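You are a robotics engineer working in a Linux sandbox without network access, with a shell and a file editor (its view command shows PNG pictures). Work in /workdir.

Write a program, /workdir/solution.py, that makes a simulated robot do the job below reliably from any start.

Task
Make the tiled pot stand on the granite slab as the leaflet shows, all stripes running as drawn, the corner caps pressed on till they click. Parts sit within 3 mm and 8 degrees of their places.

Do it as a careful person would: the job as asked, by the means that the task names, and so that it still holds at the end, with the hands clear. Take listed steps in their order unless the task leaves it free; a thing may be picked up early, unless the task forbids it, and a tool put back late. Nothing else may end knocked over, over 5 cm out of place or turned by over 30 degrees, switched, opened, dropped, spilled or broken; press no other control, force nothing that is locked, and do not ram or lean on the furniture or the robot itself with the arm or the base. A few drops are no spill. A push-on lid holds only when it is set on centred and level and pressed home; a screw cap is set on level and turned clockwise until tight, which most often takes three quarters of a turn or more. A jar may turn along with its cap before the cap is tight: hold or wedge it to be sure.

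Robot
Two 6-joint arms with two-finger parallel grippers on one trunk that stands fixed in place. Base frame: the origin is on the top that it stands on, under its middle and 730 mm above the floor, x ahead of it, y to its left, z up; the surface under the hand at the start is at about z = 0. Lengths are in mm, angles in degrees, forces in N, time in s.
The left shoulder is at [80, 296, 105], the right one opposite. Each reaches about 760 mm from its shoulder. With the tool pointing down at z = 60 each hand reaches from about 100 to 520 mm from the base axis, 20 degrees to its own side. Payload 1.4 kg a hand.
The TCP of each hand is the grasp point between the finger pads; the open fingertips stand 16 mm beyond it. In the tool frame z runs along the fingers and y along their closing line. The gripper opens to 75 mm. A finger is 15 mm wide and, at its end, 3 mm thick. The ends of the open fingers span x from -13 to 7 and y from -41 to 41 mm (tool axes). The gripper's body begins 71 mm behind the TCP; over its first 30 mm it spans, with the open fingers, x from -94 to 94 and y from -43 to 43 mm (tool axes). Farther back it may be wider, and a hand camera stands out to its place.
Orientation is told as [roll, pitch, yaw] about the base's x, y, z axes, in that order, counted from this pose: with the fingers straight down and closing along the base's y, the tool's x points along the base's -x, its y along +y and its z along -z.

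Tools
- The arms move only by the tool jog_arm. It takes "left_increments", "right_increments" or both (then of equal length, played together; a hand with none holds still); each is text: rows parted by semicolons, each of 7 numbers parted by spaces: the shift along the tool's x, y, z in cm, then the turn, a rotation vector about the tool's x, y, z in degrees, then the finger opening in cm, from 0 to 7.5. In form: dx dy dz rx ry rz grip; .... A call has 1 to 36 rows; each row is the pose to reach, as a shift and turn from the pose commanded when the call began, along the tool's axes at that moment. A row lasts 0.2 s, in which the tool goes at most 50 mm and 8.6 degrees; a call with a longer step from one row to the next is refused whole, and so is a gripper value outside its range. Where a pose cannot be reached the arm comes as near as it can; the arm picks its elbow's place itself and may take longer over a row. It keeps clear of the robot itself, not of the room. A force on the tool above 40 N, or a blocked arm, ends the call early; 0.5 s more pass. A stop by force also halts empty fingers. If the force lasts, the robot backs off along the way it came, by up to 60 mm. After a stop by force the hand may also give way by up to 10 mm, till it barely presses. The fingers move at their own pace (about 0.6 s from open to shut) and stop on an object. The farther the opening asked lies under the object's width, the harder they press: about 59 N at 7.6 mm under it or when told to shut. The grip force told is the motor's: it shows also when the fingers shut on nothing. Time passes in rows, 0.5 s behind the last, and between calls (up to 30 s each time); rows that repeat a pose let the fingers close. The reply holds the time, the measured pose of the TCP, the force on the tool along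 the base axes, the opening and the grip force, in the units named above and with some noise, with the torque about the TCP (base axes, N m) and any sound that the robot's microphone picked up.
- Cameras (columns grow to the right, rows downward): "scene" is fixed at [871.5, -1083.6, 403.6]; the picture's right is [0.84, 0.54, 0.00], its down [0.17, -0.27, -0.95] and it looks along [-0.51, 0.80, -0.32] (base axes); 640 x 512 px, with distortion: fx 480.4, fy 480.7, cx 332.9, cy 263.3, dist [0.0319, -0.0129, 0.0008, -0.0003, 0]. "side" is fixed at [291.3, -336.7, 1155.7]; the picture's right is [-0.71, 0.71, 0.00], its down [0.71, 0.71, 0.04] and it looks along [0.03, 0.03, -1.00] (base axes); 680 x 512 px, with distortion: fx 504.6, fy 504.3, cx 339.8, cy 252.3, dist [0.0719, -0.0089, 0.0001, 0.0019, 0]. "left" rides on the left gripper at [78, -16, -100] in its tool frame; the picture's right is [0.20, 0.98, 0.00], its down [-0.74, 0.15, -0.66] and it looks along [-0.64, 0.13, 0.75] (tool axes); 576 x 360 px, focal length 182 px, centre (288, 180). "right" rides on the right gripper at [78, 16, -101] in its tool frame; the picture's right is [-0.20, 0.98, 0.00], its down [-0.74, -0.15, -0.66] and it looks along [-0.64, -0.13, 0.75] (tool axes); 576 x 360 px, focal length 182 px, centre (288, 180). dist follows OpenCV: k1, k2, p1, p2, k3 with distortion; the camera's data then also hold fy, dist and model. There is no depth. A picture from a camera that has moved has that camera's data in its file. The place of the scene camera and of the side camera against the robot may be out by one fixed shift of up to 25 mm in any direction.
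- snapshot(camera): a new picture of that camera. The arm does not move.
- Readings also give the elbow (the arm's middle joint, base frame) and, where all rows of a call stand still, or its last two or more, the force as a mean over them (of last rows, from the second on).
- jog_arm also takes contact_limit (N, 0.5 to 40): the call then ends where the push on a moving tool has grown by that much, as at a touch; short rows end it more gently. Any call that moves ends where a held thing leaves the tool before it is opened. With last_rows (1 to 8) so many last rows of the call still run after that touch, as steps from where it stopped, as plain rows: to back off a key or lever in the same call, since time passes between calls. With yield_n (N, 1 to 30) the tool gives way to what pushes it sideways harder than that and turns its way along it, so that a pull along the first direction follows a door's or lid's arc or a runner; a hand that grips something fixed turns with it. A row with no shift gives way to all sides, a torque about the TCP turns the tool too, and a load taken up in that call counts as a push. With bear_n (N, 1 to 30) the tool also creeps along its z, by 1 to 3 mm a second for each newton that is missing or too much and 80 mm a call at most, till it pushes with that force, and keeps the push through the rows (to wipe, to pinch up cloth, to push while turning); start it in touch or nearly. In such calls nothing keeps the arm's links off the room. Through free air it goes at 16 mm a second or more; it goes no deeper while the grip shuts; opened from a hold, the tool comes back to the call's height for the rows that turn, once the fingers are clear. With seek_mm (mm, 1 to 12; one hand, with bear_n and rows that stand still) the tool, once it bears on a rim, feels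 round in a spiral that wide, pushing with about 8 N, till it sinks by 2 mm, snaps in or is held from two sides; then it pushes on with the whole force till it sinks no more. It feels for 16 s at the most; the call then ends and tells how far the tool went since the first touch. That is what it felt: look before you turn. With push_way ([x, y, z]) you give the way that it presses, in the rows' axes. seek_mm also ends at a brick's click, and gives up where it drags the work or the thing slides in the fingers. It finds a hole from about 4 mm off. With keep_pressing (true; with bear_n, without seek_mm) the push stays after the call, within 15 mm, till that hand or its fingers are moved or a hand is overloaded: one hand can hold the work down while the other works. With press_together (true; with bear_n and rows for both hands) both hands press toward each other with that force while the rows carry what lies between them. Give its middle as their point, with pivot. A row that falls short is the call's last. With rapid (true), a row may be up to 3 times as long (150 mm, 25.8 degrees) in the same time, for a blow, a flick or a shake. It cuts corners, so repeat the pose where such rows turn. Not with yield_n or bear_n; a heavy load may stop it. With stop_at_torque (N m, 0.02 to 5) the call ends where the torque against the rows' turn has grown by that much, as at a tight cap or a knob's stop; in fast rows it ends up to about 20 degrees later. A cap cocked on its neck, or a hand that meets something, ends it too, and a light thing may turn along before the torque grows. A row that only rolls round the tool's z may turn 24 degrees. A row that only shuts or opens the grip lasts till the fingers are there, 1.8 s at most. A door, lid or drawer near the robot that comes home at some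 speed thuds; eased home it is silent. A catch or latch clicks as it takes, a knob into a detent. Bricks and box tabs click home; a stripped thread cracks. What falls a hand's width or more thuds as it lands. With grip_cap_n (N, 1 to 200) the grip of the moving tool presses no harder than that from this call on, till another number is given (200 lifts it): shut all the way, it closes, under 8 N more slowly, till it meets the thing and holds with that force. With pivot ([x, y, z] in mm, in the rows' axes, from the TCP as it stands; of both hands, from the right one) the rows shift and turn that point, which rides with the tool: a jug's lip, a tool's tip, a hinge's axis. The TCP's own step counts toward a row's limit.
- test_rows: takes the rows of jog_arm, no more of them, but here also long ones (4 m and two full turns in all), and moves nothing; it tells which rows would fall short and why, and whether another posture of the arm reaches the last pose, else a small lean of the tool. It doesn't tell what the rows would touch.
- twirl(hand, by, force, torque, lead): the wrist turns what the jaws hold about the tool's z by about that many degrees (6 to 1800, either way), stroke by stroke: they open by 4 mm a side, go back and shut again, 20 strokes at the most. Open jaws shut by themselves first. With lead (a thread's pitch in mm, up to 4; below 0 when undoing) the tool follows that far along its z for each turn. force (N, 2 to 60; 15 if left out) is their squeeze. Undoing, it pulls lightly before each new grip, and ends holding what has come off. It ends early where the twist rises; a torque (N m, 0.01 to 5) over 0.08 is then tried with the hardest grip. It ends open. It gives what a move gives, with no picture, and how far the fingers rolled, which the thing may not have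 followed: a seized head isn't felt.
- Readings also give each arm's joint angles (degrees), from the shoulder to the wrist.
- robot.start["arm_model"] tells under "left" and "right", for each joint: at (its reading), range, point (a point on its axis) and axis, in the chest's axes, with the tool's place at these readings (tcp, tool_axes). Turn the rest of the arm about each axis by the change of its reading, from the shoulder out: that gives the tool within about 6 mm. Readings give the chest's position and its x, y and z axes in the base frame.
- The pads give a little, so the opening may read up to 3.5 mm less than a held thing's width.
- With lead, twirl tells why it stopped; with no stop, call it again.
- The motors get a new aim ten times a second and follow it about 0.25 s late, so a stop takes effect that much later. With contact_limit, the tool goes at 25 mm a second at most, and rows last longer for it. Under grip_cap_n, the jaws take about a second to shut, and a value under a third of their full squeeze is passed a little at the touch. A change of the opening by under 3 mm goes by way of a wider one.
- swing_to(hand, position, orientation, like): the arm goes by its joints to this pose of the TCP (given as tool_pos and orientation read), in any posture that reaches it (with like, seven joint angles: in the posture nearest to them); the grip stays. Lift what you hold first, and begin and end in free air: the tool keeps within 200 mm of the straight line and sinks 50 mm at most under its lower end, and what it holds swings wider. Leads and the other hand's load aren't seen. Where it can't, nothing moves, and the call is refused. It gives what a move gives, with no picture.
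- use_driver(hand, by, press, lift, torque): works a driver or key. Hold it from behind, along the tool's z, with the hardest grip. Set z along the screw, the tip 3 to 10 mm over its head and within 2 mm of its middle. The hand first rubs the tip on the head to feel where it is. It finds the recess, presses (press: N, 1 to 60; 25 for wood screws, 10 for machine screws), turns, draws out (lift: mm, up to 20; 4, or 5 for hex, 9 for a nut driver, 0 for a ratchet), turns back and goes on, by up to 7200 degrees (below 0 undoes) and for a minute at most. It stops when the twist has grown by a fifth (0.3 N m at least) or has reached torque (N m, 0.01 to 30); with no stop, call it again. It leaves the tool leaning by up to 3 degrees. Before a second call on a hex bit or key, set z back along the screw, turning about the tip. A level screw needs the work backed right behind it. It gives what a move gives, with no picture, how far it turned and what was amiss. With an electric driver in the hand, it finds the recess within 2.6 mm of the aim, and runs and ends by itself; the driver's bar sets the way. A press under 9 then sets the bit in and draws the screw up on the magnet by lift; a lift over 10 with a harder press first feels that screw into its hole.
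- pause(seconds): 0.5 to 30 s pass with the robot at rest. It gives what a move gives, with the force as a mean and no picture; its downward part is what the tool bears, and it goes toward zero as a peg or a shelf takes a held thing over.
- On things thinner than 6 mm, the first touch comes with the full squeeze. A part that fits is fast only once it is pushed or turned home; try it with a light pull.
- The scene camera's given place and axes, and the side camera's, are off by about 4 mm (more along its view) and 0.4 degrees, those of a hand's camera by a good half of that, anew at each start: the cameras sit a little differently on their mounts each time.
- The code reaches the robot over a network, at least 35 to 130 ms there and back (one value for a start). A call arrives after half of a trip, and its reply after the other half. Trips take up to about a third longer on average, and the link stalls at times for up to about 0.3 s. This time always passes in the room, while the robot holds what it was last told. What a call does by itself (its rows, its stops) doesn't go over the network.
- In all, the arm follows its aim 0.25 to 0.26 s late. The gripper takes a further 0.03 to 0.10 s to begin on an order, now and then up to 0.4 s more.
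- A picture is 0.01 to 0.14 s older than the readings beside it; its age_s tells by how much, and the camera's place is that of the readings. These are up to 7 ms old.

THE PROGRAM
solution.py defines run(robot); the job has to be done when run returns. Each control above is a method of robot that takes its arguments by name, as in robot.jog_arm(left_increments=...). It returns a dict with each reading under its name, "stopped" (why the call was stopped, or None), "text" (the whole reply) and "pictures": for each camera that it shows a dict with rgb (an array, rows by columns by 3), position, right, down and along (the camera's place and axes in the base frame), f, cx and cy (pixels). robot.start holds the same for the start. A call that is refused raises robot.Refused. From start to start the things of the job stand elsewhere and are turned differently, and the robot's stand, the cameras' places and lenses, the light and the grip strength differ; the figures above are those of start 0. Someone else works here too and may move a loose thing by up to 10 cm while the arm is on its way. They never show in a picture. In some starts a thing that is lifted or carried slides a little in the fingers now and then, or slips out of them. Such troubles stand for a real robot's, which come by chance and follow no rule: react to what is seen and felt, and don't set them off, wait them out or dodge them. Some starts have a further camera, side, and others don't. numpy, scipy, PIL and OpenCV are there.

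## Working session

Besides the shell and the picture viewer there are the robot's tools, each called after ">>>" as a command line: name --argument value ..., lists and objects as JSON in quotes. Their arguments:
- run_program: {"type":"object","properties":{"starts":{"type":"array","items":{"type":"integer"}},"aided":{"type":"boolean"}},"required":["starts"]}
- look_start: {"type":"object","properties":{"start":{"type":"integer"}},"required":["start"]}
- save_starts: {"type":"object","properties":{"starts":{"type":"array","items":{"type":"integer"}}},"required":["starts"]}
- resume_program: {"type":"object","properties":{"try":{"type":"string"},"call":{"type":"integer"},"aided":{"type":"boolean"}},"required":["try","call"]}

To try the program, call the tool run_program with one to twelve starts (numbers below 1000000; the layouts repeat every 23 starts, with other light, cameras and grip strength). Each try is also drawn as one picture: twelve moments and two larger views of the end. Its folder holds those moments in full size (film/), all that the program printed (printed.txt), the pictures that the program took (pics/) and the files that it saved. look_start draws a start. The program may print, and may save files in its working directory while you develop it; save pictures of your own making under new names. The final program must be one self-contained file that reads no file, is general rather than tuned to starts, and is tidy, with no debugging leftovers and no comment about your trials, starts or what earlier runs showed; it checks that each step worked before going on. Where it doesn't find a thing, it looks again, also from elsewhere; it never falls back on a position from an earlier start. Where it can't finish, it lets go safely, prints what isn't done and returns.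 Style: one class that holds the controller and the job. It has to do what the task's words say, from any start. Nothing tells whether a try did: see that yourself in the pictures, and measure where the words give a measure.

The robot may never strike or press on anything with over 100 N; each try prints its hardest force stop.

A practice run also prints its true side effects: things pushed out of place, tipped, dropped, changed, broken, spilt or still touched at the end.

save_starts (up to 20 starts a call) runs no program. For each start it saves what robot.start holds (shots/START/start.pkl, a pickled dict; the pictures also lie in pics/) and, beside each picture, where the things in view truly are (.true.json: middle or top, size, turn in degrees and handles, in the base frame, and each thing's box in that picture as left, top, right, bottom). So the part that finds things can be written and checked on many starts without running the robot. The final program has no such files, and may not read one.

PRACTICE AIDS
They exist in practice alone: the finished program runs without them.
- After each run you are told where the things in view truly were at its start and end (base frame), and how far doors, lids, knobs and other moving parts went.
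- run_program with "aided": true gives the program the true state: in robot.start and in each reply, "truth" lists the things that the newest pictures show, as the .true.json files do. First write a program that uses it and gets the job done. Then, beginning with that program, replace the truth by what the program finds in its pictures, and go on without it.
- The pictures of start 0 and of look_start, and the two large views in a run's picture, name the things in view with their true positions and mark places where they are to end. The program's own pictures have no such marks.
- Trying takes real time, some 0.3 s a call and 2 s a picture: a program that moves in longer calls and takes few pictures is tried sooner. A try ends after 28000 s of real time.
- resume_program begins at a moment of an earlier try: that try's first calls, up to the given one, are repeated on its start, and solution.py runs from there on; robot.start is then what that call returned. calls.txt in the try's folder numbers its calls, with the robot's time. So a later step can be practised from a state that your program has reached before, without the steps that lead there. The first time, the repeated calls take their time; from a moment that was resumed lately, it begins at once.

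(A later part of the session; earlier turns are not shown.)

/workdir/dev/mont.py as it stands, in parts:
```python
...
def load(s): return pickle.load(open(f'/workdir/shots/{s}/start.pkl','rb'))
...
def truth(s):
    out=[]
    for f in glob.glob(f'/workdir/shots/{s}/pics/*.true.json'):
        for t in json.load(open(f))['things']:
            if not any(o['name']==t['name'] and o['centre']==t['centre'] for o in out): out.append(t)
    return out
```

```bash
cd /workdir; ls; ls dev dev/src runs
```

```text
dev
pics
runs
shots
solution.py
start0
dev:
__pycache__
a.png
b.png
c.png
cal.pkl
f1.py
fits0.pkl
fits1.pkl
h.py
kin.py
leaf.pkl
mont.py
src
t1.py
t2.py
t3.py
t4.py
t5.py
t6.py
v0.py

dev/src:
a_head.py

runs:
003_start2
004_start25
004_start7
004_start9
005_start9
```

```bash
cd /workdir; cat dev/src/a_head.py
```

```text
"""Assembles the tiled pot stand: corner caps, edge strips, centre tile, grey tiles, cream tiles.

Lengths are in mm, angles in degrees.  Poses are 4 x 4 matrices; a part's frame lies in the
middle of its underside, with x along its stripes or its length.
"""
import itertools
from functools import lru_cache
from types import SimpleNamespace as Record

import cv2
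import numpy as np
from scipy.spatial.transform import Rotation

cv2.setNumThreads(1)

# ---------------------------------------------------------------------------- the kit
SLAB_HALF, SLAB_TOP, PIN_TOP = 102.0, 14.0, 24.0
PITCH, RIB_WIDTH, RIB_HEIGHT = 52.0, 2.5, 4.0
BORDER, DOWEL, HOLE_RADIUS = 90.0, 50.0, 3.6
THICKNESS = 11.0
STEPS = ("cap", "strip", "centre", "grey", "cream")
TILES = ("centre", "grey", "cream")
HALF = {"cap": (9.5, 9.5), "strip": (78.0, 9.0), "centre": (24.0, 24.0),
        "grey": (24.0, 24.0), "cream": (24.0, 24.0)}
# One quarter of the pattern as (x, y, direction); the rest follows by quarter turns.
QUARTER = {"cap": (BORDER, BORDER, 0), "strip": (0, BORDER, 0), "centre": (0, 0, 0),
           "grey": (0, PITCH, 0), "cream": (PITCH, PITCH, 0)}
# The tiles' bands from the middle outward, as (outer limit, brightness).
BANDS = {"centre": ((7.0, .45), (9.7, 1), (15.0, .45), (19.5, 1), (24, .45)),
         "grey": ((2.9, .35), (7.2, .5), (14.4, 1), (18.0, .5), (21.0, .8), (24, .5)),
         "cream": ((3.6, .55), (8.8, 1), (10.8, .8), (14.2, 1), (19.2, .65), (24, 1))}
LEAFLET_HALF, LEAFLET_LENGTH, LEAFLET_LEAN = 210.0, 297.0, 60.0

# ---------------------------------------------------------------------------- the robot
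SIDES = {"left": 1, "right": -1}
JOINT_MIN = np.array([-148, -88, 16, -88, 2, -118.0])
JOINT_MAX = np.array([173, 118, 175, 88, 178, 118.0])
FRICTION = np.array([0.25, 0.65, 0.6, 0.55, 0.55, 0.38])     # lag of a sliding joint
OPEN = 75.0
TIP = 16.0
FOCUS, MIDDLE, PICTURE = 181.8, np.array([287.5, 179.5]), (360, 576)
# A finger's corners as (x, distance from its inner face, z) in the tool frame.
FINGER = np.array([(7, 0, 16), (7, 2.2, 16), (-3, 0, 16), (-3, 2.2, 16), (7, 7, -13),
                   (-28, 0, -15), (-28, 7, -15), (7, 23, -52), (-46, 0, -44), (9, 2, -64),
                   (11, 24, -64), (-60, 23, -60), (-60, 0, -60)], float)

# Colour channels in which an edge is brighter on a known side.
LIGHT, BRASS, ANY = np.full(3, 1 / 3), np.array([0.55, 0, -0.85]), np.zeros(3)


# ---------------------------------------------------------------------------- geometry
def shift(x=0.0, y=0.0, z=0.0):
    pose = np.eye(4)
    pose[:3, 3] = x, y, z
    return pose


def spin(axis, angle):
    """Turn (or array of turns) about coordinate axis 0, 1 or 2."""
    angle = np.radians(angle)
    pose = np.zeros(np.shape(angle) + (4, 4))
    i, j = (axis + 1) % 3, (axis + 2) % 3
    pose[..., axis, axis] = pose[..., 3, 3] = 1
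    pose[..., i, i] = pose[..., j, j] = np.cos(angle)
    pose[..., j, i] = np.sin(angle)
    pose[..., i, j] = -pose[..., j, i]
    return pose


def flat(x, y, yaw, z=0.0):
    return shift(x, y, z) @ spin(2, yaw)


def heading(pose):
    return np.degrees(np.arctan2(pose[..., 1, 0], pose[..., 0, 0]))


def lean(pose):
    return np.degrees(np.arccos(np.clip(pose[2, 2], -1, 1)))


def levelled(pose, z):
    return flat(pose[0, 3], pose[1, 3], heading(pose), z)


def from_vector(vector):
    """Pose from a shift and a rotation vector."""
    pose = shift(*vector[:3])
    pose[:3, :3] = cv2.Rodrigues(np.radians(np.array(vector[3:6], float)))[0]
    return pose


def to_vector(pose):
    turn = Rotation.from_matrix(pose[..., :3, :3]).as_rotvec(degrees=True)
    return np.concatenate([pose[..., :3, 3], turn], axis=-1)


def inverse(pose):
    return np.linalg.inv(pose)


def carry(pose, points):
    """Points of a frame (or of an array of frames) in its parent's coordinates."""
    return points @ np.swapaxes(pose[..., :3, :3], -1, -2) + pose[..., None, :3, 3]


def length(vectors):
    return np.sqrt(np.sum(np.square(vectors), axis=-1))


def wrap(angle, period=360.0):
    return (angle + period / 2) % period - period / 2


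def box_distance(points, pose, half):
    """Signed distance of points from a box that stands on the xy plane of its frame."""
    out = np.abs(carry(inverse(pose), points) - (0, 0, half[2])) - half
    return length(np.maximum(out, 0)) + np.minimum(out.max(axis=-1), 0)


def segment_distance(points, start, end):
    along = end - start
    part = np.clip(np.sum((points - start) * along, -1) / np.sum(along * along, -1), 0, 1)
    return length(points - start - part[..., None] * along)


def half_size(kind):
    return np.array([*HALF[kind], THICKNESS / 2])


# ---------------------------------------------------------------------------- kinematics
def links(side, q):
    """Frames of upper arm, forearm, wrist and tool for joint angles q, from the shoulder."""
    q = np.moveaxis(np.asarray(q, float), -1, 0)
    upper = spin(2, -side * q[0]) @ shift(x=20) @ spin(1, q[1])
    fore = upper @ shift(z=264) @ spin(1, q[2])
    wrist = fore @ shift(x=-60, z=245) @ spin(1, q[3])
    tool = (wrist @ shift(z=74) @ spin(0, side * (90 - q[4])) @ spin(2, -side * q[5])
            @ shift(x=44, z=166.3))
    return upper, fore, wrist, tool


def to_polar(q):
    """Joint angles with the three pitch joints told as wrist radius, height and pitch."""
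    upper, fore = np.radians(q[..., 1]), np.radians(q[..., 1] + q[..., 2])
    polar = np.array(q, float)
    polar[..., 1] = 264 * np.sin(upper) + 245 * np.sin(fore) - 60 * np.cos(fore)
    polar[..., 2] = 264 * np.cos(upper) + 245 * np.cos(fore) + 60 * np.sin(fore)
    polar[..., 3] = q[..., 1:4].sum(axis=-1)
    return polar


def from_polar(polar):
    """The inverse of to_polar; not a number where the wrist is out of reach."""
    radius, height, fore = polar[..., 1], polar[..., 2], np.hypot(60, 245)
    cosine = (radius ** 2 + height ** 2 - 264 ** 2 - fore ** 2) / (2 * 264 * fore)
    bend = np.arccos(np.where(np.abs(cosine) <= 1, cosine, np.nan))
    q = np.array(polar, float)
    q[..., 1] = np.degrees(np.arctan2(radius, height)
                           - np.arctan2(fore * np.sin(bend), 264 + fore * np.cos(bend)))
    q[..., 2] = np.degrees(bend + np.arctan2(60, 245))
    q[..., 3] = polar[..., 3] - q[..., 1] - q[..., 2]
    return q


def solve_joints(side, tool):
    """Joint angles for a tool pose that is told from the shoulder."""
    hub = (tool @ shift(x=-44, z=-166.3))[..., :3, 3]
    azimuth = np.degrees(np.arctan2(hub[..., 1], hub[..., 0]))
    axes = spin(2, -azimuth) @ tool
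    pitch = np.arctan2(axes[..., 0, 2], axes[..., 2, 2]) % (2 * np.pi)
    return from_polar(np.stack([
        -side * azimuth, length(hub[..., :2]) - 20 - 74 * np.sin(pitch),
        hub[..., 2] - 74 * np.cos(pitch), np.degrees(pitch),
        90 + side * np.degrees(np.arcsin(np.clip(axes[..., 1, 2], -1, 1))),
        -side * np.degrees(np.arctan2(axes[..., 1, 0], axes[..., 1, 1]))], axis=-1))


def joint_room(q):
    """Degrees to the nearest joint limit; negative where out of range or reach."""
    return np.nan_to_num(np.minimum(q - JOINT_MIN, JOINT_MAX - q).min(axis=-1), nan=-99)


def joint_errors(q, model):
    """What the joints truly stand beyond their readings: offsets and sag under weight."""
    pitch = np.radians(np.cumsum(q[..., 1:4], axis=-1))
    wrist = np.sin(pitch[..., 2])
    fore = np.sin(pitch[..., 1] - 0.24) + 0.3 * wrist
    sag = np.stack([0 * wrist, 1.3 * np.sin(pitch[..., 0]) + fore, fore, wrist,
                    np.cos(np.radians(q[..., 4])) * np.cos(pitch[..., 2]), 0 * wrist], axis=-1)
    return model[:6] + model[6:12] * sag


def camera_mount(side):
    axes = np.array([[0.2029 * side, -0.7385, -0.6429], [0.9792, 0.1531 * side, 0.1332 * side],
                     [0.0, -0.6566, 0.7543]])
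    mount = shift(78.14, -16.25 * side, -100.66)
    mount[:3, :3] = Rotation.from_matrix(axes).as_matrix()
    return mount


def finger_points(opening):
    """Corners of both fingers in the tool frame."""
    return np.array([(FINGER + (0, opening / 2, 0)) * (1, sign, 1) for sign in (1, -1)])


# ---------------------------------------------------------------------------- pictures
def project(points):
    """Pixels of points in camera coordinates; points behind it land far outside."""
    depth = points[..., 2:]
    return np.where(depth > 5, points[..., :2] / np.maximum(depth, 5) * FOCUS + MIDDLE, -1e3)


def sample(image, pixels):
    pixels = np.clip(pixels, -1e3, 2e3).astype(np.float32)
    grid = pixels.reshape(len(pixels), -1, 2)
    values = cv2.remap(image, grid, None, cv2.INTER_LINEAR, borderMode=cv2.BORDER_CONSTANT)
    return values.reshape(pixels.shape[:-1] + image.shape[2:])


def fill_hull(mask, pixels, value):
    hull = cv2.convexHull(np.clip(pixels, -3e3, 3e3).astype(np.float32))
    cv2.fillConvexPoly(mask, np.round(hull).astype(np.int32), value)


def straight_edge(start, end, dark_side, channel=LIGHT, spacing=3.0):
    """Samples of an edge, one per row: point, tangent, way to its dark side, channel."""
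    start, end = np.array(start, float), np.array(end, float)
    count = max(2, int(length(end - start) / spacing) + 1)
    rest = np.r_[(end - start) / length(end - start), dark_side, channel]
    return np.c_[np.linspace(start, end, count), np.tile(rest, (count, 1))]


def round_edge(centre, radius, angles, outward, channel):
    way = np.c_[np.cos(angles), np.sin(angles), 0 * angles]
    return np.c_[centre + radius * way, np.cross((0, 0, 1), way), outward * way,
                 np.tile(channel, (len(angles), 1))]


def moved_edges(pose, edges):
    turn = pose[:3, :3].T
    return np.c_[carry(pose, edges[:, :3]), edges[:, 3:6] @ turn, edges[:, 6:9] @ turn,
                 edges[:, 9:]]


def hidden(eye, points, pose, half):
    """Which points a box hides from the eye."""
    local = inverse(pose @ shift(z=THICKNESS / 2))
    start = carry(local, eye[None])
    ray = carry(local, points) - start
    ray[np.abs(ray) < 1e-9] = 1e-9
    near, far = (-half - start) / ray, (half - start) / ray
    enter, leave = np.minimum(near, far).max(axis=1), np.maximum(near, far).min(axis=1)
    return (enter < leave) & (enter < 1) & (leave > 0)


def find_edges(image, clear, pose, edges, reach):
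    """Looks across each edge sample for the true edge, up to reach pixels away.

    Returns the samples that can be seen, the pixels found, their normals and whether found.
    """
    points = carry(pose, edges[:, :3])
    pixels = project(points)
    seen = sample(clear, pixels) > 0.99
    if not seen.any():
        return edges[seen], pixels[seen], pixels[seen], seen[seen]
    edges, points, pixels = edges[seen], points[seen], pixels[seen]
    tangent = project(points + 0.1 * edges[:, 3:6] @ pose[:3, :3].T) - pixels
    tangent /= length(tangent)[:, None] + 1e-12
    normal = tangent[:, ::-1] * (-1, 1)
    dark = project(points + 0.1 * edges[:, 6:9] @ pose[:3, :3].T) - pixels
    normal *= np.where(np.sum(dark * normal, 1) < 0, -1, 1)[:, None]
    offsets = np.arange(-reach - 1, reach + 1.01, 0.5)
    track = pixels[:, None] + normal[:, None] * offsets[:, None]
    profile = sum(sample(image, track + k * tangent[:, None]) for k in (-0.8, 0, 0.8)) / 3
    step = profile[:, :-3] - profile[:, 3:]
    offsets = offsets[:-3] + 0.75
    grey = step.mean(axis=2)
    unsigned = np.sqrt(grey ** 2 + 2 * np.sum((step - grey[..., None]) ** 2, axis=2))
    strength = np.where(edges[:, 9:12].any(axis=1)[:, None],
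                        np.einsum("nkc,nc->nk", step, edges[:, 9:12]), unsigned)
    peak = (strength[:, 1:-1] >= strength[:, :-2]) & (strength[:, 1:-1] > strength[:, 2:])
    rating = peak * strength[:, 1:-1] / (1 + (offsets[1:-1] / reach) ** 2)
    best, rows = rating.argmax(axis=1) + 1, np.arange(len(edges))
    before, top, after = (strength[rows, best + k] for k in (-1, 0, 1))
    fine = np.clip(0.5 * (after - before) / np.maximum(2 * top - before - after, 1e-6), -1, 1)
    found = (rating.max(axis=1) > 0) & (top > 4)
    return edges, pixels + normal * (offsets[best] + 0.5 * fine)[:, None], normal, found


def fit_pose(image, clear, pose, edges_of, spread, reaches=(5, 3, 2, 1.5), prior=None):
    """Refines a thing's pose in the camera's frame so that its edges meet the picture's.

    edges_of gives the edge samples for an eye in the thing's frame; spread is how far the
    pose may lie from the prior, along and about the thing's own axes.
    """
    prior = pose if prior is None else prior
    stiffness = np.diag(1 / np.square(np.array(spread, float)))
    fit = Record(pose=pose, count=0, share=0.0, information=stiffness)
    for reach in reaches:
        edges, pixels, normal, found = find_edges(
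            image, clear, pose, edges_of(inverse(pose)[:3, 3]), reach)
        if found.sum() < 6:
            return Record(pose=prior, count=0, share=0.0, information=stiffness)
        points, pixels, normal = edges[found, :3], pixels[found], normal[found]
        for scale in (reach / 2, reach / 3, reach / 4):
            seen = carry(pose, points)
            miss = np.sum((project(seen) - pixels) * normal, axis=1)
            slope = np.c_[normal, -np.sum(normal * seen[:, :2], 1) / seen[:, 2]]
            slope = slope * FOCUS / seen[:, 2:] @ pose[:3, :3]
            jacobian = np.c_[slope, np.radians(np.cross(points, slope))]
            weighted = jacobian.T / (1 + (miss / scale) ** 2) / 0.5 ** 2
            information = weighted @ jacobian + stiffness
            pull = weighted @ miss + stiffness @ to_vector(inverse(prior) @ pose)
            pose = pose @ from_vector(-np.linalg.solve(information, pull))
        count = int(np.sum(np.abs(miss) < 0.8))
        fit = Record(pose=pose, count=count, share=count / len(edges), information=information)
    return fit
```

```bash
cd /workdir; cat dev/h.py; echo ------; cat dev/kin.py; echo -----; cat dev/mont.py; echo -----; cat solution.py
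```

```text
import time,pickle,numpy as np
from kin import *
class H:
    def __init__(s,robot): s.r=robot;s.log=[('start',{},robot.start)];s.cmd={};s.g={'left':7.5,'right':7.5};s.last=robot.start
    def call(s,n,**k):
        t=time.time()
        try: r=getattr(s.r,n)(**k)
        except s.r.Refused as e:
            print(n,'refused',e); return None
        r['real']=time.time()-t;r['cmd']={a:b.copy() for a,b in s.cmd.items()}
        if r.get('stopped'): print(n,'stopped',r['stopped'])
        if 'clock' in r: s.last=r
        s.log.append((n,k,r)); return r
    def swing(s,side,T):
        old=s.cmd.get(side);s.cmd[side]=T
        r=s.call('swing_to',hand=side,position=[float(x) for x in T[:3,3]],orientation=[float(x) for x in R2rpy(T[:3,:3])])
        if r is None and old is not None: s.cmd[side]=old
        return r
    def jog(s,side,Ts,g=None,**k):
        if g is not None: s.g[side]=g
        I=np.linalg.inv(s.cmd[side]);rows=[]
        for T in Ts:
            D=I@T;rows.append(' '.join('%.4f'%x for x in np.r_[D[:3,3]/10,np.degrees(Rot.from_matrix(D[:3,:3]).as_rotvec()),s.g[side]]))
        old=s.cmd[side];s.cmd[side]=Ts[-1]
        r=s.call('jog_arm',**{side+'_increments':';'.join(rows)},**k)
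        if r is None: s.cmd[side]=old
        return r
    def snap(s,c): return s.call('snapshot',camera=c)
    def save(s): pickle.dump(s.log,open('log.pkl','wb'))
------
import numpy as np
from scipy.spatial.transform import Rotation as Rot
R0=np.diag([-1.,1,-1])
def rpy2R(o): return Rot.from_euler('xyz',o,degrees=True).as_matrix()@R0
def R2rpy(R): return Rot.from_matrix(R@R0.T).as_euler('xyz',degrees=True)
def T_(R,p):
    T=np.eye(4);T[:3,:3]=R;T[:3,3]=p;return T
def Rz(a): a=np.radians(a);return np.array([[np.cos(a),-np.sin(a),0],[np.sin(a),np.cos(a),0],[0,0,1]])
def Ry(a): a=np.radians(a);return np.array([[np.cos(a),0,np.sin(a)],[0,1,0],[-np.sin(a),0,np.cos(a)]])
def Rx(a): a=np.radians(a);return np.array([[1,0,0],[0,np.cos(a),-np.sin(a)],[0,np.sin(a),np.cos(a)]])
def fk(side,q):
    s=1 if side=='left' else -1
    q1,q2,q3,q4,q5,q6=q
    R=Rz(-s*q1);p=np.array([60,300*s,105.])+R@[20,0,0]
    R=R@Ry(q2);p=p+R@[0,0,264]
    R=R@Ry(q3);p=p+R@[-60,0,245]
    R=R@Ry(q4);p=p+R@[0,0,74]
    R=R@Rx(-s*(q5-90))
    R=R@Rz(-s*q6);p=p+R@[44,0,166.3]
    return T_(R,p)
def q6(r,side): 
    q=r[side+'_joint angles'];return np.array(q[:2]+q[3:])
def Tread(r,side): return T_(rpy2R(r[side+'_orientation']),r[side+'_tool_pos'])
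LO=np.array([-148,-88,2,-88,2,-118.]);HI=np.array([173,118,175,88,178,118.])
def ik(side,T):
    s=1 if side=='left' else -1
    R=T[:3,:3];P5=T[:3,3]-R@[44,0,166.3]-[60,300*s,105]
    a1=np.degrees(np.arctan2(P5[1],P5[0]));Q=Rz(-a1)@R
    a=-np.arcsin(np.clip(Q[1,2],-1,1));P=np.arctan2(Q[0,2],Q[2,2])%(2*np.pi);b=np.arctan2(Q[1,0],Q[1,1])
    wr=np.hypot(P5[0],P5[1])-20-74*np.sin(P);wz=P5[2]-74*np.cos(P);L=np.hypot(60,245)
    c=(wr*wr+wz*wz-264**2-L*L)/(2*264*L)
    if abs(c)>1: return None
    e=np.arccos(c);q2=np.arctan2(wr,wz)-np.arctan2(L*np.sin(e),264+L*np.cos(e));q3=e+np.arctan2(60,245)
    return np.r_[-s*a1,np.degrees([q2,q3,P-q2-q3]),90-s*np.degrees(a),-s*np.degrees(b)]
def camX(side):
    s=1 if side=='left' else -1
    R=np.array([[.2*s,.98,0],[-.74,.15*s,-.66],[-.64,.13*s,.75]]).T
    u,_,v=np.linalg.svd(R);return T_(u@v,[78.3,-16.3*s,-100.6])
-----
import pickle,cv2,numpy as np,sys
def load(s): return pickle.load(open(f'/workdir/shots/{s}/start.pkl','rb'))
def mont(ims,cols,scale=1.0):
    h=max(i.shape[0] for i in ims); w=max(i.shape[1] for i in ims)
    rows=(len(ims)+cols-1)//cols
    M=np.zeros((rows*h,cols*w,3),np.uint8)
    for k,i in enumerate(ims):
        M[k//cols*h:k//cols*h+i.shape[0],k%cols*w:k%cols*w+i.shape[1]]=i
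    if scale!=1: M=cv2.resize(M,None,fx=scale,fy=scale,interpolation=cv2.INTER_AREA if scale<1 else cv2.INTER_CUBIC)
    return M
def save(p,rgb): cv2.imwrite(p,rgb[...,::-1])
import json,glob
def truth(s):
    out=[]
    for f in glob.glob(f'/workdir/shots/{s}/pics/*.true.json'):
        for t in json.load(open(f))['things']:
            if not any(o['name']==t['name'] and o['centre']==t['centre'] for o in out): out.append(t)
    return out
-----
import sys; sys.path.insert(0,'/workdir/dev')
from h import *
def run(robot):
    h=H(robot);rng=np.random.default_rng(1)
    park=np.array([-50,-10,105,80,90,0.])
    h.swing('left',fk('left',park))
    side='right'
    q0=ik(side,T_(rpy2R([0,0,45]),[360,-60,80]));h.swing(side,fk(side,q0))
    A=np.array([.6,1.6,-1.6,1.2,1.4,1.4]);tags=[]
    def go(tag,f):
        for i in range(7):
            q=q0+rng.uniform(-.5,.5,6)
            r=h.jog(side,[fk(side,x) for x in f(q)])
            if r: r['tag']=tag
    go('dith1',lambda q:[q+(-1)**k*A*(1-k/11) for k in range(12)])
    go('dith2',lambda q:[q+(-1)**(k//2)*A*(1-k/23) for k in range(24)])
    go('dith3',lambda q:[q+(-1)**k*A*1.5*(1-k/31) for k in range(32)])
    go('ramp',lambda q:[q+A*k for k in(1,2,2,2,1.5,1,.5,0)])
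    go('step',lambda q:[q+A*k for k in(1,2,2,2,0)])
    go('slow',lambda q:[q+A*k for k in(1,2,2,1.6,1.2,1,.8,.6,.4,.3,.2,.1,0)])
    # look at the right gripper from the left one
    h.swing('right',T_(rpy2R([0,0,90]),[330,-40,130]))
    h.swing('left',T_(rpy2R([0,-40,-90]),[330,60,150]));h.snap('left')
    h.swing('right',T_(rpy2R([0,0,0]),[330,-60,130]));h.snap('left')
    h.jog('right',[h.cmd['right']],g=0);h.snap('left');h.snap('right')
    h.swing('left',T_(rpy2R([0,-20,-60]),[340,50,120]));h.snap('left')
    h.swing('left',T_(rpy2R([0,0,0]),[330,50,120]));h.snap('left');h.snap('scene')
    h.save()
```

View /workdir/start0/pics/000_side.png

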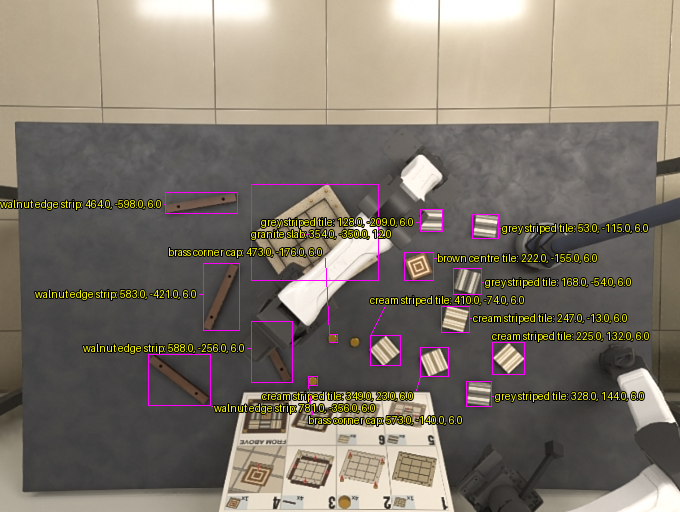

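```bash
cd /workdir; cat dev/t3.py; echo ------; cat dev/f1.py; echo -----; cat dev/t2.py; echo ----; cat dev/v0.py
```

```text
from v0 import *
np.set_printoptions(precision=2,suppress=True,linewidth=220)
D=pickle.load(open('cal.pkl','rb'))
def err(A,B): return np.r_[np.degrees(Rot.from_matrix(A[:3,:3]@B[:3,:3].T).as_rotvec()),A[:3,3]-B[:3,3]]
W=np.array([4,4,4,1,1,1.])
names=['o%d'%i for i in range(1,7)]+['c%d'%i for i in range(6)]+['b%d'%i for i in range(6)]+['g%d'%i for i in range(1,7)]+['s%d'%i for i in range(1,7)]+['k%d'%i for i in range(1,7)]+['G2','G3','G4','G5']+['bl%d'%i for i in range(1,7)]+['l1','l2','l3','l4','l5','l6']+['s2_%d'%i for i in range(1,7)]+['k2_%d'%i for i in range(1,7)]
ix={n:i for i,n in enumerate(names)};N=len(names)
def fk2(side,q,l):
    s=1 if side=='left' else -1
    q1,q2,q3,q4,q5,q6=q
    R=Rz(-s*q1);p=R@[20+l[0],l[5],0]
    R=R@Ry(q2);p=p+R@[0,0,264+l[1]];P=[p]
    R=R@Ry(q3);p=p+R@[-60+l[3],0,245+l[2]];P.append(p)
    R=R@Ry(q4);p=p+R@[0,0,74+l[4]];P.append(p)
    R=R@Rx(-s*(q5-90))
    R=R@Rz(-s*q6);P.append(p+R@[0,0,60]);p=p+R@[44,0,166.3]
    return T_(R,p),P
def model(x,side,q,X,sg):
    r=np.radians(q);s=1 if side=='left' else -1
    dq=x[:6]+x[18:24]*(r-[0,.5,1.3,1.2,1.57,0])+x[24:30]*np.sin(r)+x[30:36]*np.cos(r)+x[40:46]*sg+x[52:58]*np.sin(2*r)+x[58:64]*np.cos(2*r)
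    T,P=fk2(side,q,np.zeros(6));u=Rz(-s*q[0])[:,0];e,w,p5,g=[p@u for p in P]
    dq[1]+=x[36]*(1.5*e/2+1.0*(e+w)/2+.5*w+.4*p5+.8*g)/1000;dq[2]+=x[37]*(1.0*(w-e)/2+.5*(w-e)+.4*(p5-e)+.8*(g-e))/500;dq[3]+=x[38]*(.4*(p5-w)+.8*(g-w))/130
    dq[4]+=x[39]*np.cos(r[4])*np.cos(r[1:4].sum())
    return pert(T_(np.eye(3),[60,300*s,105]),x[12:18])@pert(fk2(side,q+dq,x[46:52])[0]@X,x[6:12])
S=[]
for (s,side),v in D.items():
    X=np.mean([np.linalg.inv(fk(side,d[0]))@d[1] for d in v],0);u,_,vv=np.linalg.svd(X[:3,:3]);X[:3,:3]=u@vv
    Q=np.array([ik(side,d[1]@np.linalg.inv(X)) for d in v]);SG=[np.sign(d[3]-q6(d[4],side)) for d in v]
    x0=np.zeros(N);x0[:6]=(np.array([ik(side,d[2]@np.linalg.inv(X)) for d in v])-Q).mean(0)
    f=lambda x:np.concatenate([err(model(x,side,q,X,sg),d[2])*W for q,d,sg in zip(Q,v,SG)])
    r0=f(x0);J=np.array([(f(x0+.01*np.eye(N)[i])-r0)/.01 for i in range(N)]).T
    S.append((r0-J@x0,J))
def sol(sel):
    o=[];xs=[]
    for r,J in S:
        A=J[:,sel];x=-np.linalg.solve(A.T@A+.02*np.eye(len(sel)),A.T@r);o.append(r+A@x);xs.append(x)
    return np.concatenate(o),np.array(xs)
sel=list(range(12))
for it in range(16):
    c=sorted((sol(sel+[i])[0].std(),i) for i in range(N) if i not in sel)
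    sel.append(c[0][1]);e,xs=sol(sel);print(names[sel[-1]],(e.reshape(-1,6)/W).std(0),[(names[i],round(float(a),2)) for a,i in c[:3]])
for i,x in zip(sel,xs.T): print(names[i],x)
------
import pickle,sys,glob
exec(open('src/a_head.py').read())
from scipy.optimize import least_squares
np.set_printoptions(precision=2,suppress=True,linewidth=200)
D=[]
for s in(25,9,7):
    L=pickle.load(open(f'/workdir/runs/004_start{s}/log.pkl','rb'))
    for side in('left','right'):
        m=np.percentile([r['pictures'][side]['rgb'] for n,k,r in L if n=='snapshot' and k['camera']==side],85,axis=0).astype(np.float32)
        D.append((len(D),SIDES[side],75,m))
L=pickle.load(open('/workdir/runs/003_start2/log.pkl','rb'))
ims=[r['pictures']['right']['rgb'].astype(np.float32) for n,k,r in L if n=='snapshot' and 'right' in r['pictures']]
print([r['right_gripper_width'] for n,k,r in L if n=='jog_arm'])
D+=[(6,-1,75,np.percentile(ims[:-3],85,axis=0).astype(np.float32)),(6,-1,50,ims[-3]),(6,-1,20,ims[-2])]
# p: tip thickness, kink y,z , out y, back tip x, back x at -15, back x at -38, inner offset, outer x
def edges(p,w,side):
    E=[]
    for sg in(1,-1):
        f=lambda x,y,z:(x,sg*(y+w/2),z)
        mid=lambda a,b,u,v:(np.array(a)*(1-u)+np.array(b)*u,np.array(a)*(1-v)+np.array(b)*v)
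        A,B,C=f(7,p[0],16),f(7,p[1],p[2]),f(p[8],p[3],-45)
        if w/2+p[0]>16 or sg==side:
            pass
        for (a,b),n in((mid(A,B,.1,.9),12),(mid(B,C,.1,.8),10)):
            e=straight_edge(a,b,(0,-sg,0),spacing=np.linalg.norm(a-b)/(n-.5));E.append(e)
        E.append(straight_edge(f(7,p[7]+.7,16),f(7,p[0]-.7,16),(0,0,-1),spacing=5))
        if w>40 or sg==side:
            A,B,C=f(7,p[7],16),f(p[4],p[7],16),f(p[5],p[7],-15)
            for (a,b),n in((mid(A,B,.25,.8),4),(mid(B,C,.1,.9),12)): E.append(straight_edge(a,b,(0,sg,0),spacing=np.linalg.norm(a-b)/(n-.5)))
    return np.vstack(E)
p=np.array([2.2,7,-13,20,-3,-28,0,0,7.]);t=np.zeros((7,3));clear=np.ones(PICTURE,np.float32)
for i,side,w,im in D[:7]:
    X=camera_mount(side);f=fit_pose(im,clear,inverse(X),lambda e:edges(p,w,side),[5,5,5,.01,.01,.01],(10,8,5,3,2));t[i]=inverse(f.pose)[:3,3]-X[:3,3];print(t[i],f.share)
for it in range(4):
    M=[]
    for i,side,w,im in D:
        M.append(find_edges(im,clear,inverse(shift(*t[i])@camera_mount(side)),edges(p,w,side),2))
    def res(x):
        o=[]
        for (i,side,w,im),(e,px,n,ok) in zip(D,M):
            P=carry(inverse(shift(*x[9+3*i:12+3*i])@camera_mount(side)),edges(x[:9],w,side)[:,:3]);o.append(((project(P)-px)*n).sum(1)[ok])
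        return np.concatenate(o+[x[9:]*.1,(x[:9]-[2.2,7,-13,20,-3,-28,0,0,7.])*.1,[x[7]*10,(x[8]-7)*10]])
    r=least_squares(res,np.r_[p,t.ravel()],loss='cauchy',f_scale=.3);p=r.x[:9];t=r.x[9:].reshape(-1,3)
print(p,t,t.mean(0),np.median(np.abs(r.fun)))
print(r.fun[:80])
-----
from v0 import *
import sys
g=np.array([52.2,2.6,4,13.3,102.])
out={}
def gn(Tc,P,m,n,sc):
    for it in range(3):
        q=(P-Tc[:3,3])@Tc[:3,:3];uv=q[:,:2]/q[:,2:]*181.8+[288,180];r=((uv-m)*n).sum(1)
        a=np.c_[n,-(n*q[:,:2]).sum(1)/q[:,2]]*181.8/q[:,2:]
        J=np.c_[np.cross(a,q)*np.pi/180,-a];w=1/(1+(r/sc)**2)
        Tc=pert(Tc,-np.linalg.solve(J.T@(J*w[:,None])+1e-3*np.eye(6),J.T@(w*r)))
    return Tc,r
A=np.array([(a,b,c) for a in np.arange(-8,8.1,.7) for b in np.arange(-8,8.1,.7) for c in range(-6,7,2)]);RA=Rot.from_rotvec(np.radians(A)).as_matrix()
def fit(rgb,Tc,g):
    gray=rgb.astype(np.float32).mean(2)
    bh=cv2.morphologyEx(gray,cv2.MORPH_BLACKHAT,np.ones((9,9)));bh=cv2.GaussianBlur(bh,(0,0),1.5);bh[HM>0]=0
    P,_,_=edges(Tc[:3,3],(g[0],0,0,g[3]+1,g[4]));P=P[np.abs(P[:,:2]).max(1)<90]
    q=((P-Tc[:3,3])@Tc[:3,:3])@RA;uv=(q[...,:2]/np.maximum(q[...,2:],1)*181.8+[288,180]).astype(np.float32)
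    sc=cv2.remap(bh,uv[...,0].copy(),uv[...,1].copy(),1).sum(1)
    Tc=pert(Tc,np.r_[A[sc.argmax()],0,0,0])
    for rng in(6,5,4,3,2,2):
        m,n,ok=measure(gray,Tc,g,rng);P,_,_=edges(Tc[:3,3],g)
        Tc,r=gn(Tc,P[ok],m[ok],n[ok],rng/4)
    return Tc,ok.sum(),np.median(np.abs(r))
if __name__=='__main__':
  for s,S in((25,T_(np.eye(3),[330,-50,0])),(9,T_(Rz(-1),[325,-41,0])),(7,T_(Rz(-5),[310,-39,0]))):
    L=pickle.load(open(f'/workdir/runs/004_start{s}/log.pkl','rb'))
    for i,(n,k,r) in enumerate(L):
        if n=='snapshot' and L[i-1][0]=='swing_to':
            side=k['camera'];p=r['pictures'][side];C=camT(p)
            T,c,e=fit(p['rgb'],np.linalg.inv(S)@C,g)
            if c>150 and e<.3: out.setdefault((s,side),[]).append((q6(L[i-1][2],side),C,S@T,ik(side,L[i-1][2]['cmd'][side]),L[i-2][2] if 'clock' in L[i-2][2] else L[i-3][2]))
    if s==25:
        for n,k,r in L:
            if n=='jog_arm': print((ik('right',r['cmd']['right'])).round(1),(q6(r,'right')-ik('right',r['cmd']['right'])).round(1),r['right_ft_force'],'%.1f'%r['real'])
  print({k:len(v) for k,v in out.items()})
  pickle.dump(out,open('cal.pkl','wb'))
----
from mont import *; from kin import *
from scipy.ndimage import map_coordinates
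from scipy.optimize import least_squares
def camT(p): 
    R=np.array([p['right'],p['down'],p['along']]).T
    u,_,v=np.linalg.svd(R); return T_(u@v,p['position'])
def proj(Tc,P,f=181.8):
    q=(P-Tc[:3,3])@Tc[:3,:3]
    return q[...,:2]/np.maximum(q[...,2:],1)*f+[288,180]
def pert(T,x): return T@T_(Rot.from_rotvec(np.radians(x[:3])).as_matrix(),x[3:6])
def samp(g,uv): return map_coordinates(g,[uv[...,1],uv[...,0]],order=1,mode='nearest')
HM=np.zeros((360,576),np.uint8)
cv2.fillPoly(HM,[np.array([(135,285),(175,225),(226,158),(238,158),(246,250),(345,250),(328,140),(340,140),(375,195),(436,225),(415,360),(170,360)])],1)
def valid(uv):
    ok=(uv[:,0]>6)&(uv[:,0]<570)&(uv[:,1]>6)&(uv[:,1]<354)
    i=np.clip(uv.astype(int),0,[575,359]); return ok&(HM[i[:,1],i[:,0]]==0)
def edges(cam,g):
    pitch,w,h,z0,half=g
    P=[];D=[];N=[]
    for ax in (0,1):
        for k in (-1.5,-.5,.5,1.5):
            t=np.concatenate([c*pitch+np.linspace(-18,18,7) for c in(-1,0,1)])
            for s in(-1,1):
                a=k*pitch+s*w/2
                z=z0 if s*(cam[ax]-a)>0 else z0+h
                p=np.zeros((len(t),3));p[:,ax]=a;p[:,1-ax]=t;p[:,2]=z
                n=np.zeros(3);n[ax]=s;d=np.zeros(3);d[1-ax]=1
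                P.append(p);D.append(np.tile(d,(len(t),1)));N.append(np.tile(n,(len(t),1)))
        for s in(-1,1):
            t=np.linspace(-95,95,21)
            p=np.zeros((len(t),3));p[:,ax]=s*half;p[:,1-ax]=t;p[:,2]=z0 if s*cam[ax]<half else 0
            n=np.zeros(3);n[ax]=-s;d=np.zeros(3);d[1-ax]=1
            P.append(p);D.append(np.tile(d,(len(t),1)));N.append(np.tile(n,(len(t),1)))
    return map(np.concatenate,(P,D,N))
def measure(gray,Tc,g,rng):
    P,D,N=edges(Tc[:3,3],g)
    uv=proj(Tc,P);d=proj(Tc,P+D)-uv;d/=np.linalg.norm(d,axis=1)[:,None]+1e-9
    n=np.c_[-d[:,1],d[:,0]];n*=np.sign(((proj(Tc,P+N)-uv)*n).sum(1))[:,None]
    s=np.arange(-rng,rng+.01,.25)
    pr=lambda o:sum(samp(gray,uv[:,None]+n[:,None]*(s+o)[None,:,None]+d[:,None]*k) for k in(-1,0,1))/3
    G=pr(.6)-pr(-.6); i=G.argmax(1); ok=valid(uv)&(i>0)&(i<len(s)-1)&(G.max(1)>10)
    i=np.clip(i,1,len(s)-2);r=np.arange(len(i));a,b,c=G[r,i-1],G[r,i],G[r,i+1]
    off=s[i]+.25*np.clip(.5*(a-c)/(a-2*b+c-1e-9),-1,1)
    return uv+n*off[:,None],n,ok
def fit(rgb,Tc,g):
    gray=rgb.astype(np.float32).mean(2)
    bh=cv2.morphologyEx(gray,cv2.MORPH_BLACKHAT,np.ones((11,11)));bh=cv2.GaussianBlur(bh,(0,0),1.5)
    P,_,_=edges(Tc[:3,3],(g[0],0,0,g[3]+1,g[4]));P=P[np.abs(P[:,:2]).max(1)<90]
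    best=max(((lambda uv:(samp(bh,uv)*valid(uv)).sum())(proj(pert(Tc,np.array([a,b,c,0,0,0])),P)),a,b,c) for a in np.arange(-7,7.1,.7) for b in np.arange(-7,7.1,.7) for c in range(-6,7,2))
    Tc=pert(Tc,np.r_[best[1:],0,0,0])
    for rng in(8,6,4,3,2,2):
        m,n,ok=measure(gray,Tc,g,rng);P,_,_=edges(Tc[:3,3],g)
        r=least_squares(lambda x:((proj(pert(Tc,x),P[ok])-m[ok])*n[ok]).sum(1),np.zeros(6),loss='cauchy',f_scale=rng/4)
        Tc=pert(Tc,r.x)
    return Tc,ok.sum(),np.median(np.abs(r.fun)),(m,n,ok)
```

```bash
cd /workdir; df -h . | tail -1; ls runs/005_start9 runs/005_start9/pics | head -30; head -5 runs/005_start9/calls.txt; python3 - <<'E'
import pickle,numpy as np,cv2,glob
L=pickle.load(open('runs/005_start9/log.pkl','rb'))
r=[r for n,k,r in L if n=='snapshot'][0]
p=r['pictures']['left'];print({k:v for k,v in p.items() if k!='rgb'})
for f in sorted(glob.glob('runs/005_start9/pics/*left.png')): print(f,np.abs(cv2.imread(f)[...,::-1].astype(int)-p['rgb']).max())
print([r for n,k,r in L if n=='jog_arm'][-1]['text'][:900])
D=pickle.load(open('dev/leaf.pkl','rb'));print(type(D))
import sys;sys.path.insert(0,'dev')
from mont import *
for s in range(23):
    st=load(s);print(s,np.round(D[s][:3]).astype(int).tolist(),np.round(st['left_tool_pos']).astype(int).tolist(),np.round(st['right_tool_pos']).astype(int).tolist(),[ (t['centre'][:2]) for t in truth(s) if 'slab' in t['name']])
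print(truth(0)[0])
E
```

```text
/dev/vda        252G  1.9G   80G   3% /
runs/005_start9:
calls.txt
film
film.png
log.pkl
pics
printed.txt
solution.py

runs/005_start9/pics:
000_left.json
000_left.png
000_right.json
000_right.png
000_scene.json
000_scene.png
000_side.json
000_side.png
071_left.json
071_left.png
073_left.json
073_left.png
075_left.json
075_left.png
076_right.json
076_right.png
078_left.json
078_left.png
080_left.json
080_left.png
1 1.4 s swing_to
2 2.7 s swing_to
3 5.8 s jog_arm
4 8.8 s jog_arm
5 11.8 s jog_arm
{'position': array([147.9, 378.2, 253.4]), 'right': array([-0.88  ,  0.4749, -0.0135]), 'down': array([0.3224, 0.6178, 0.7172]), 'along': array([ 0.3489,  0.6267, -0.6968]), 'f': 181.8, 'cx': 288.0, 'cy': 180.0, 'age_s': 0.019}
runs/005_start9/pics/000_left.png 210
runs/005_start9/pics/071_left.png 0
runs/005_start9/pics/073_left.png 40
runs/005_start9/pics/075_left.png 40
runs/005_start9/pics/078_left.png 47
runs/005_start9/pics/080_left.png 54
clock: 165.8
left_tool_pos: [190.0, 455.0, 159.9]
left_orientation: [0.2, -4.9, 50.0]
left_ft_force: [0.5, -0.7, -0.4]
left_mean force: [0.15, 0.15, 0.0]
left_moment: [0.03, -0.03, 0.01]
left_gripper_width: 74.8
left_grasp_force: 0.2
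left_joint angles: [-49.8, -9.5, 0.0, 104.7, 79.9, 90.2, 0.2]
left_elbow: [48.0, 281.2, 365.2]
right_tool_pos: [330.3, -59.8, 126.1]
right_orientation: [-0.8, 0.5, 0.7]
right_ft_force: [1.5, 2.0, 0.4]
right_mean force: [1.5, 1.42, 0.63]
right_moment: [-0.04, 0.0, -0.01]
right_gripper_width: 0.0
right_grasp_force: 44.3
right_joint angles: [37.6, 29.2, 0.0, 67.5, 84.1, 90.3, 36.9]
right_elbow: [179.2, -210.3, 336.3]
right joints allow a turn about the tool's z of: [80.0, -160.0]
chest position: [-0.2, -0.0, 104.9]
chest axes: [[1.0, 0.0, 0.0], [0.0, 1.0, 0.0], [0.0, 0.0, 1.0]]
<class 'dict'>
0 [560, -80, 45] [385, 221, 139] [399, -295, 120] [[354.0, -350.0]]
1 [538, -33, -46] [398, 295, 119] [307, -295, 126] [[418.0, 169.0]]
2 [533, -51, 0] [399, 295, 114] [399, -294, 120] [[330.0, -50.0]]
3 [623, -88, 46] [398, 295, 116] [188, -629, 118] [[465.0, -181.0]]
4 [539, -44, 0] [399, 295, 116] [400, -295, 119] [[295.0, -52.0]]
5 [561, -2, 45] [394, 296, 118] [401, -295, 120] [[400.0, -145.0]]
6 [560, -5, 45] [398, 294, 116] [398, -295, 121] [[424.0, -164.0]]
7 [541, -35, -2] [399, 294, 111] [395, -295, 127] [[310.0, -39.0]]
8 [570, 1, -45] [398, 295, 116] [398, -295, 122] [[403.0, 154.0]]
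9 [544, -50, 0] [398, 294, 116] [398, -294, 121] [[325.0, -41.0]]
10 [524, -18, 3] [397, 295, 122] [399, -295, 121] [[336.0, 58.0]]
11 [556, -1, -45] [398, 294, 108] [400, -295, 121] [[410.0, 156.0]]
12 [548, 211, -1] [190, 632, 112] [398, -295, 121] [[333.0, 122.0]]
13 [545, -178, 0] [393, 294, 125] [395, -295, 126] [[330.0, -150.0]]
14 [536, 166, 1] [398, 295, 120] [398, -295, 121] [[330.0, 150.0]]
15 [481, 7, 1] [398, 294, 116] [398, -295, 121] [[343.0, -11.0]]
16 [559, -72, 45] [388, 220, 126] [189, -631, 118] [[410.0, -226.0]]
17 [546, 74, -1] [397, 295, 122] [394, -295, 127] [[330.0, 50.0]]
18 [539, -145, 0] [397, 295, 115] [399, -295, 121] [[322.0, -133.0]]
19 [550, 244, 0] [186, 627, 88] [394, -295, 128] [[310.0, 205.0]]
20 [546, 150, 1] [398, 294, 112] [399, -295, 120] [[330.0, 150.0]]
21 [555, 50, 1] [214, 513, 118] [398, -295, 122] [[331.0, 47.0]]
22 [516, -164, -2] [391, 295, 119] [398, -296, 120] [[323.0, -141.0]]
{'name': 'granite slab', 'centre': [354.0, -350.0, 12.0], 'size': [204.0, 204.0, 24.0], 'yaw': -101.0, 'tilt': 0, 'foot_top_z': [0.0, 24.0], 'box': [251, 184, 378, 280]}
```

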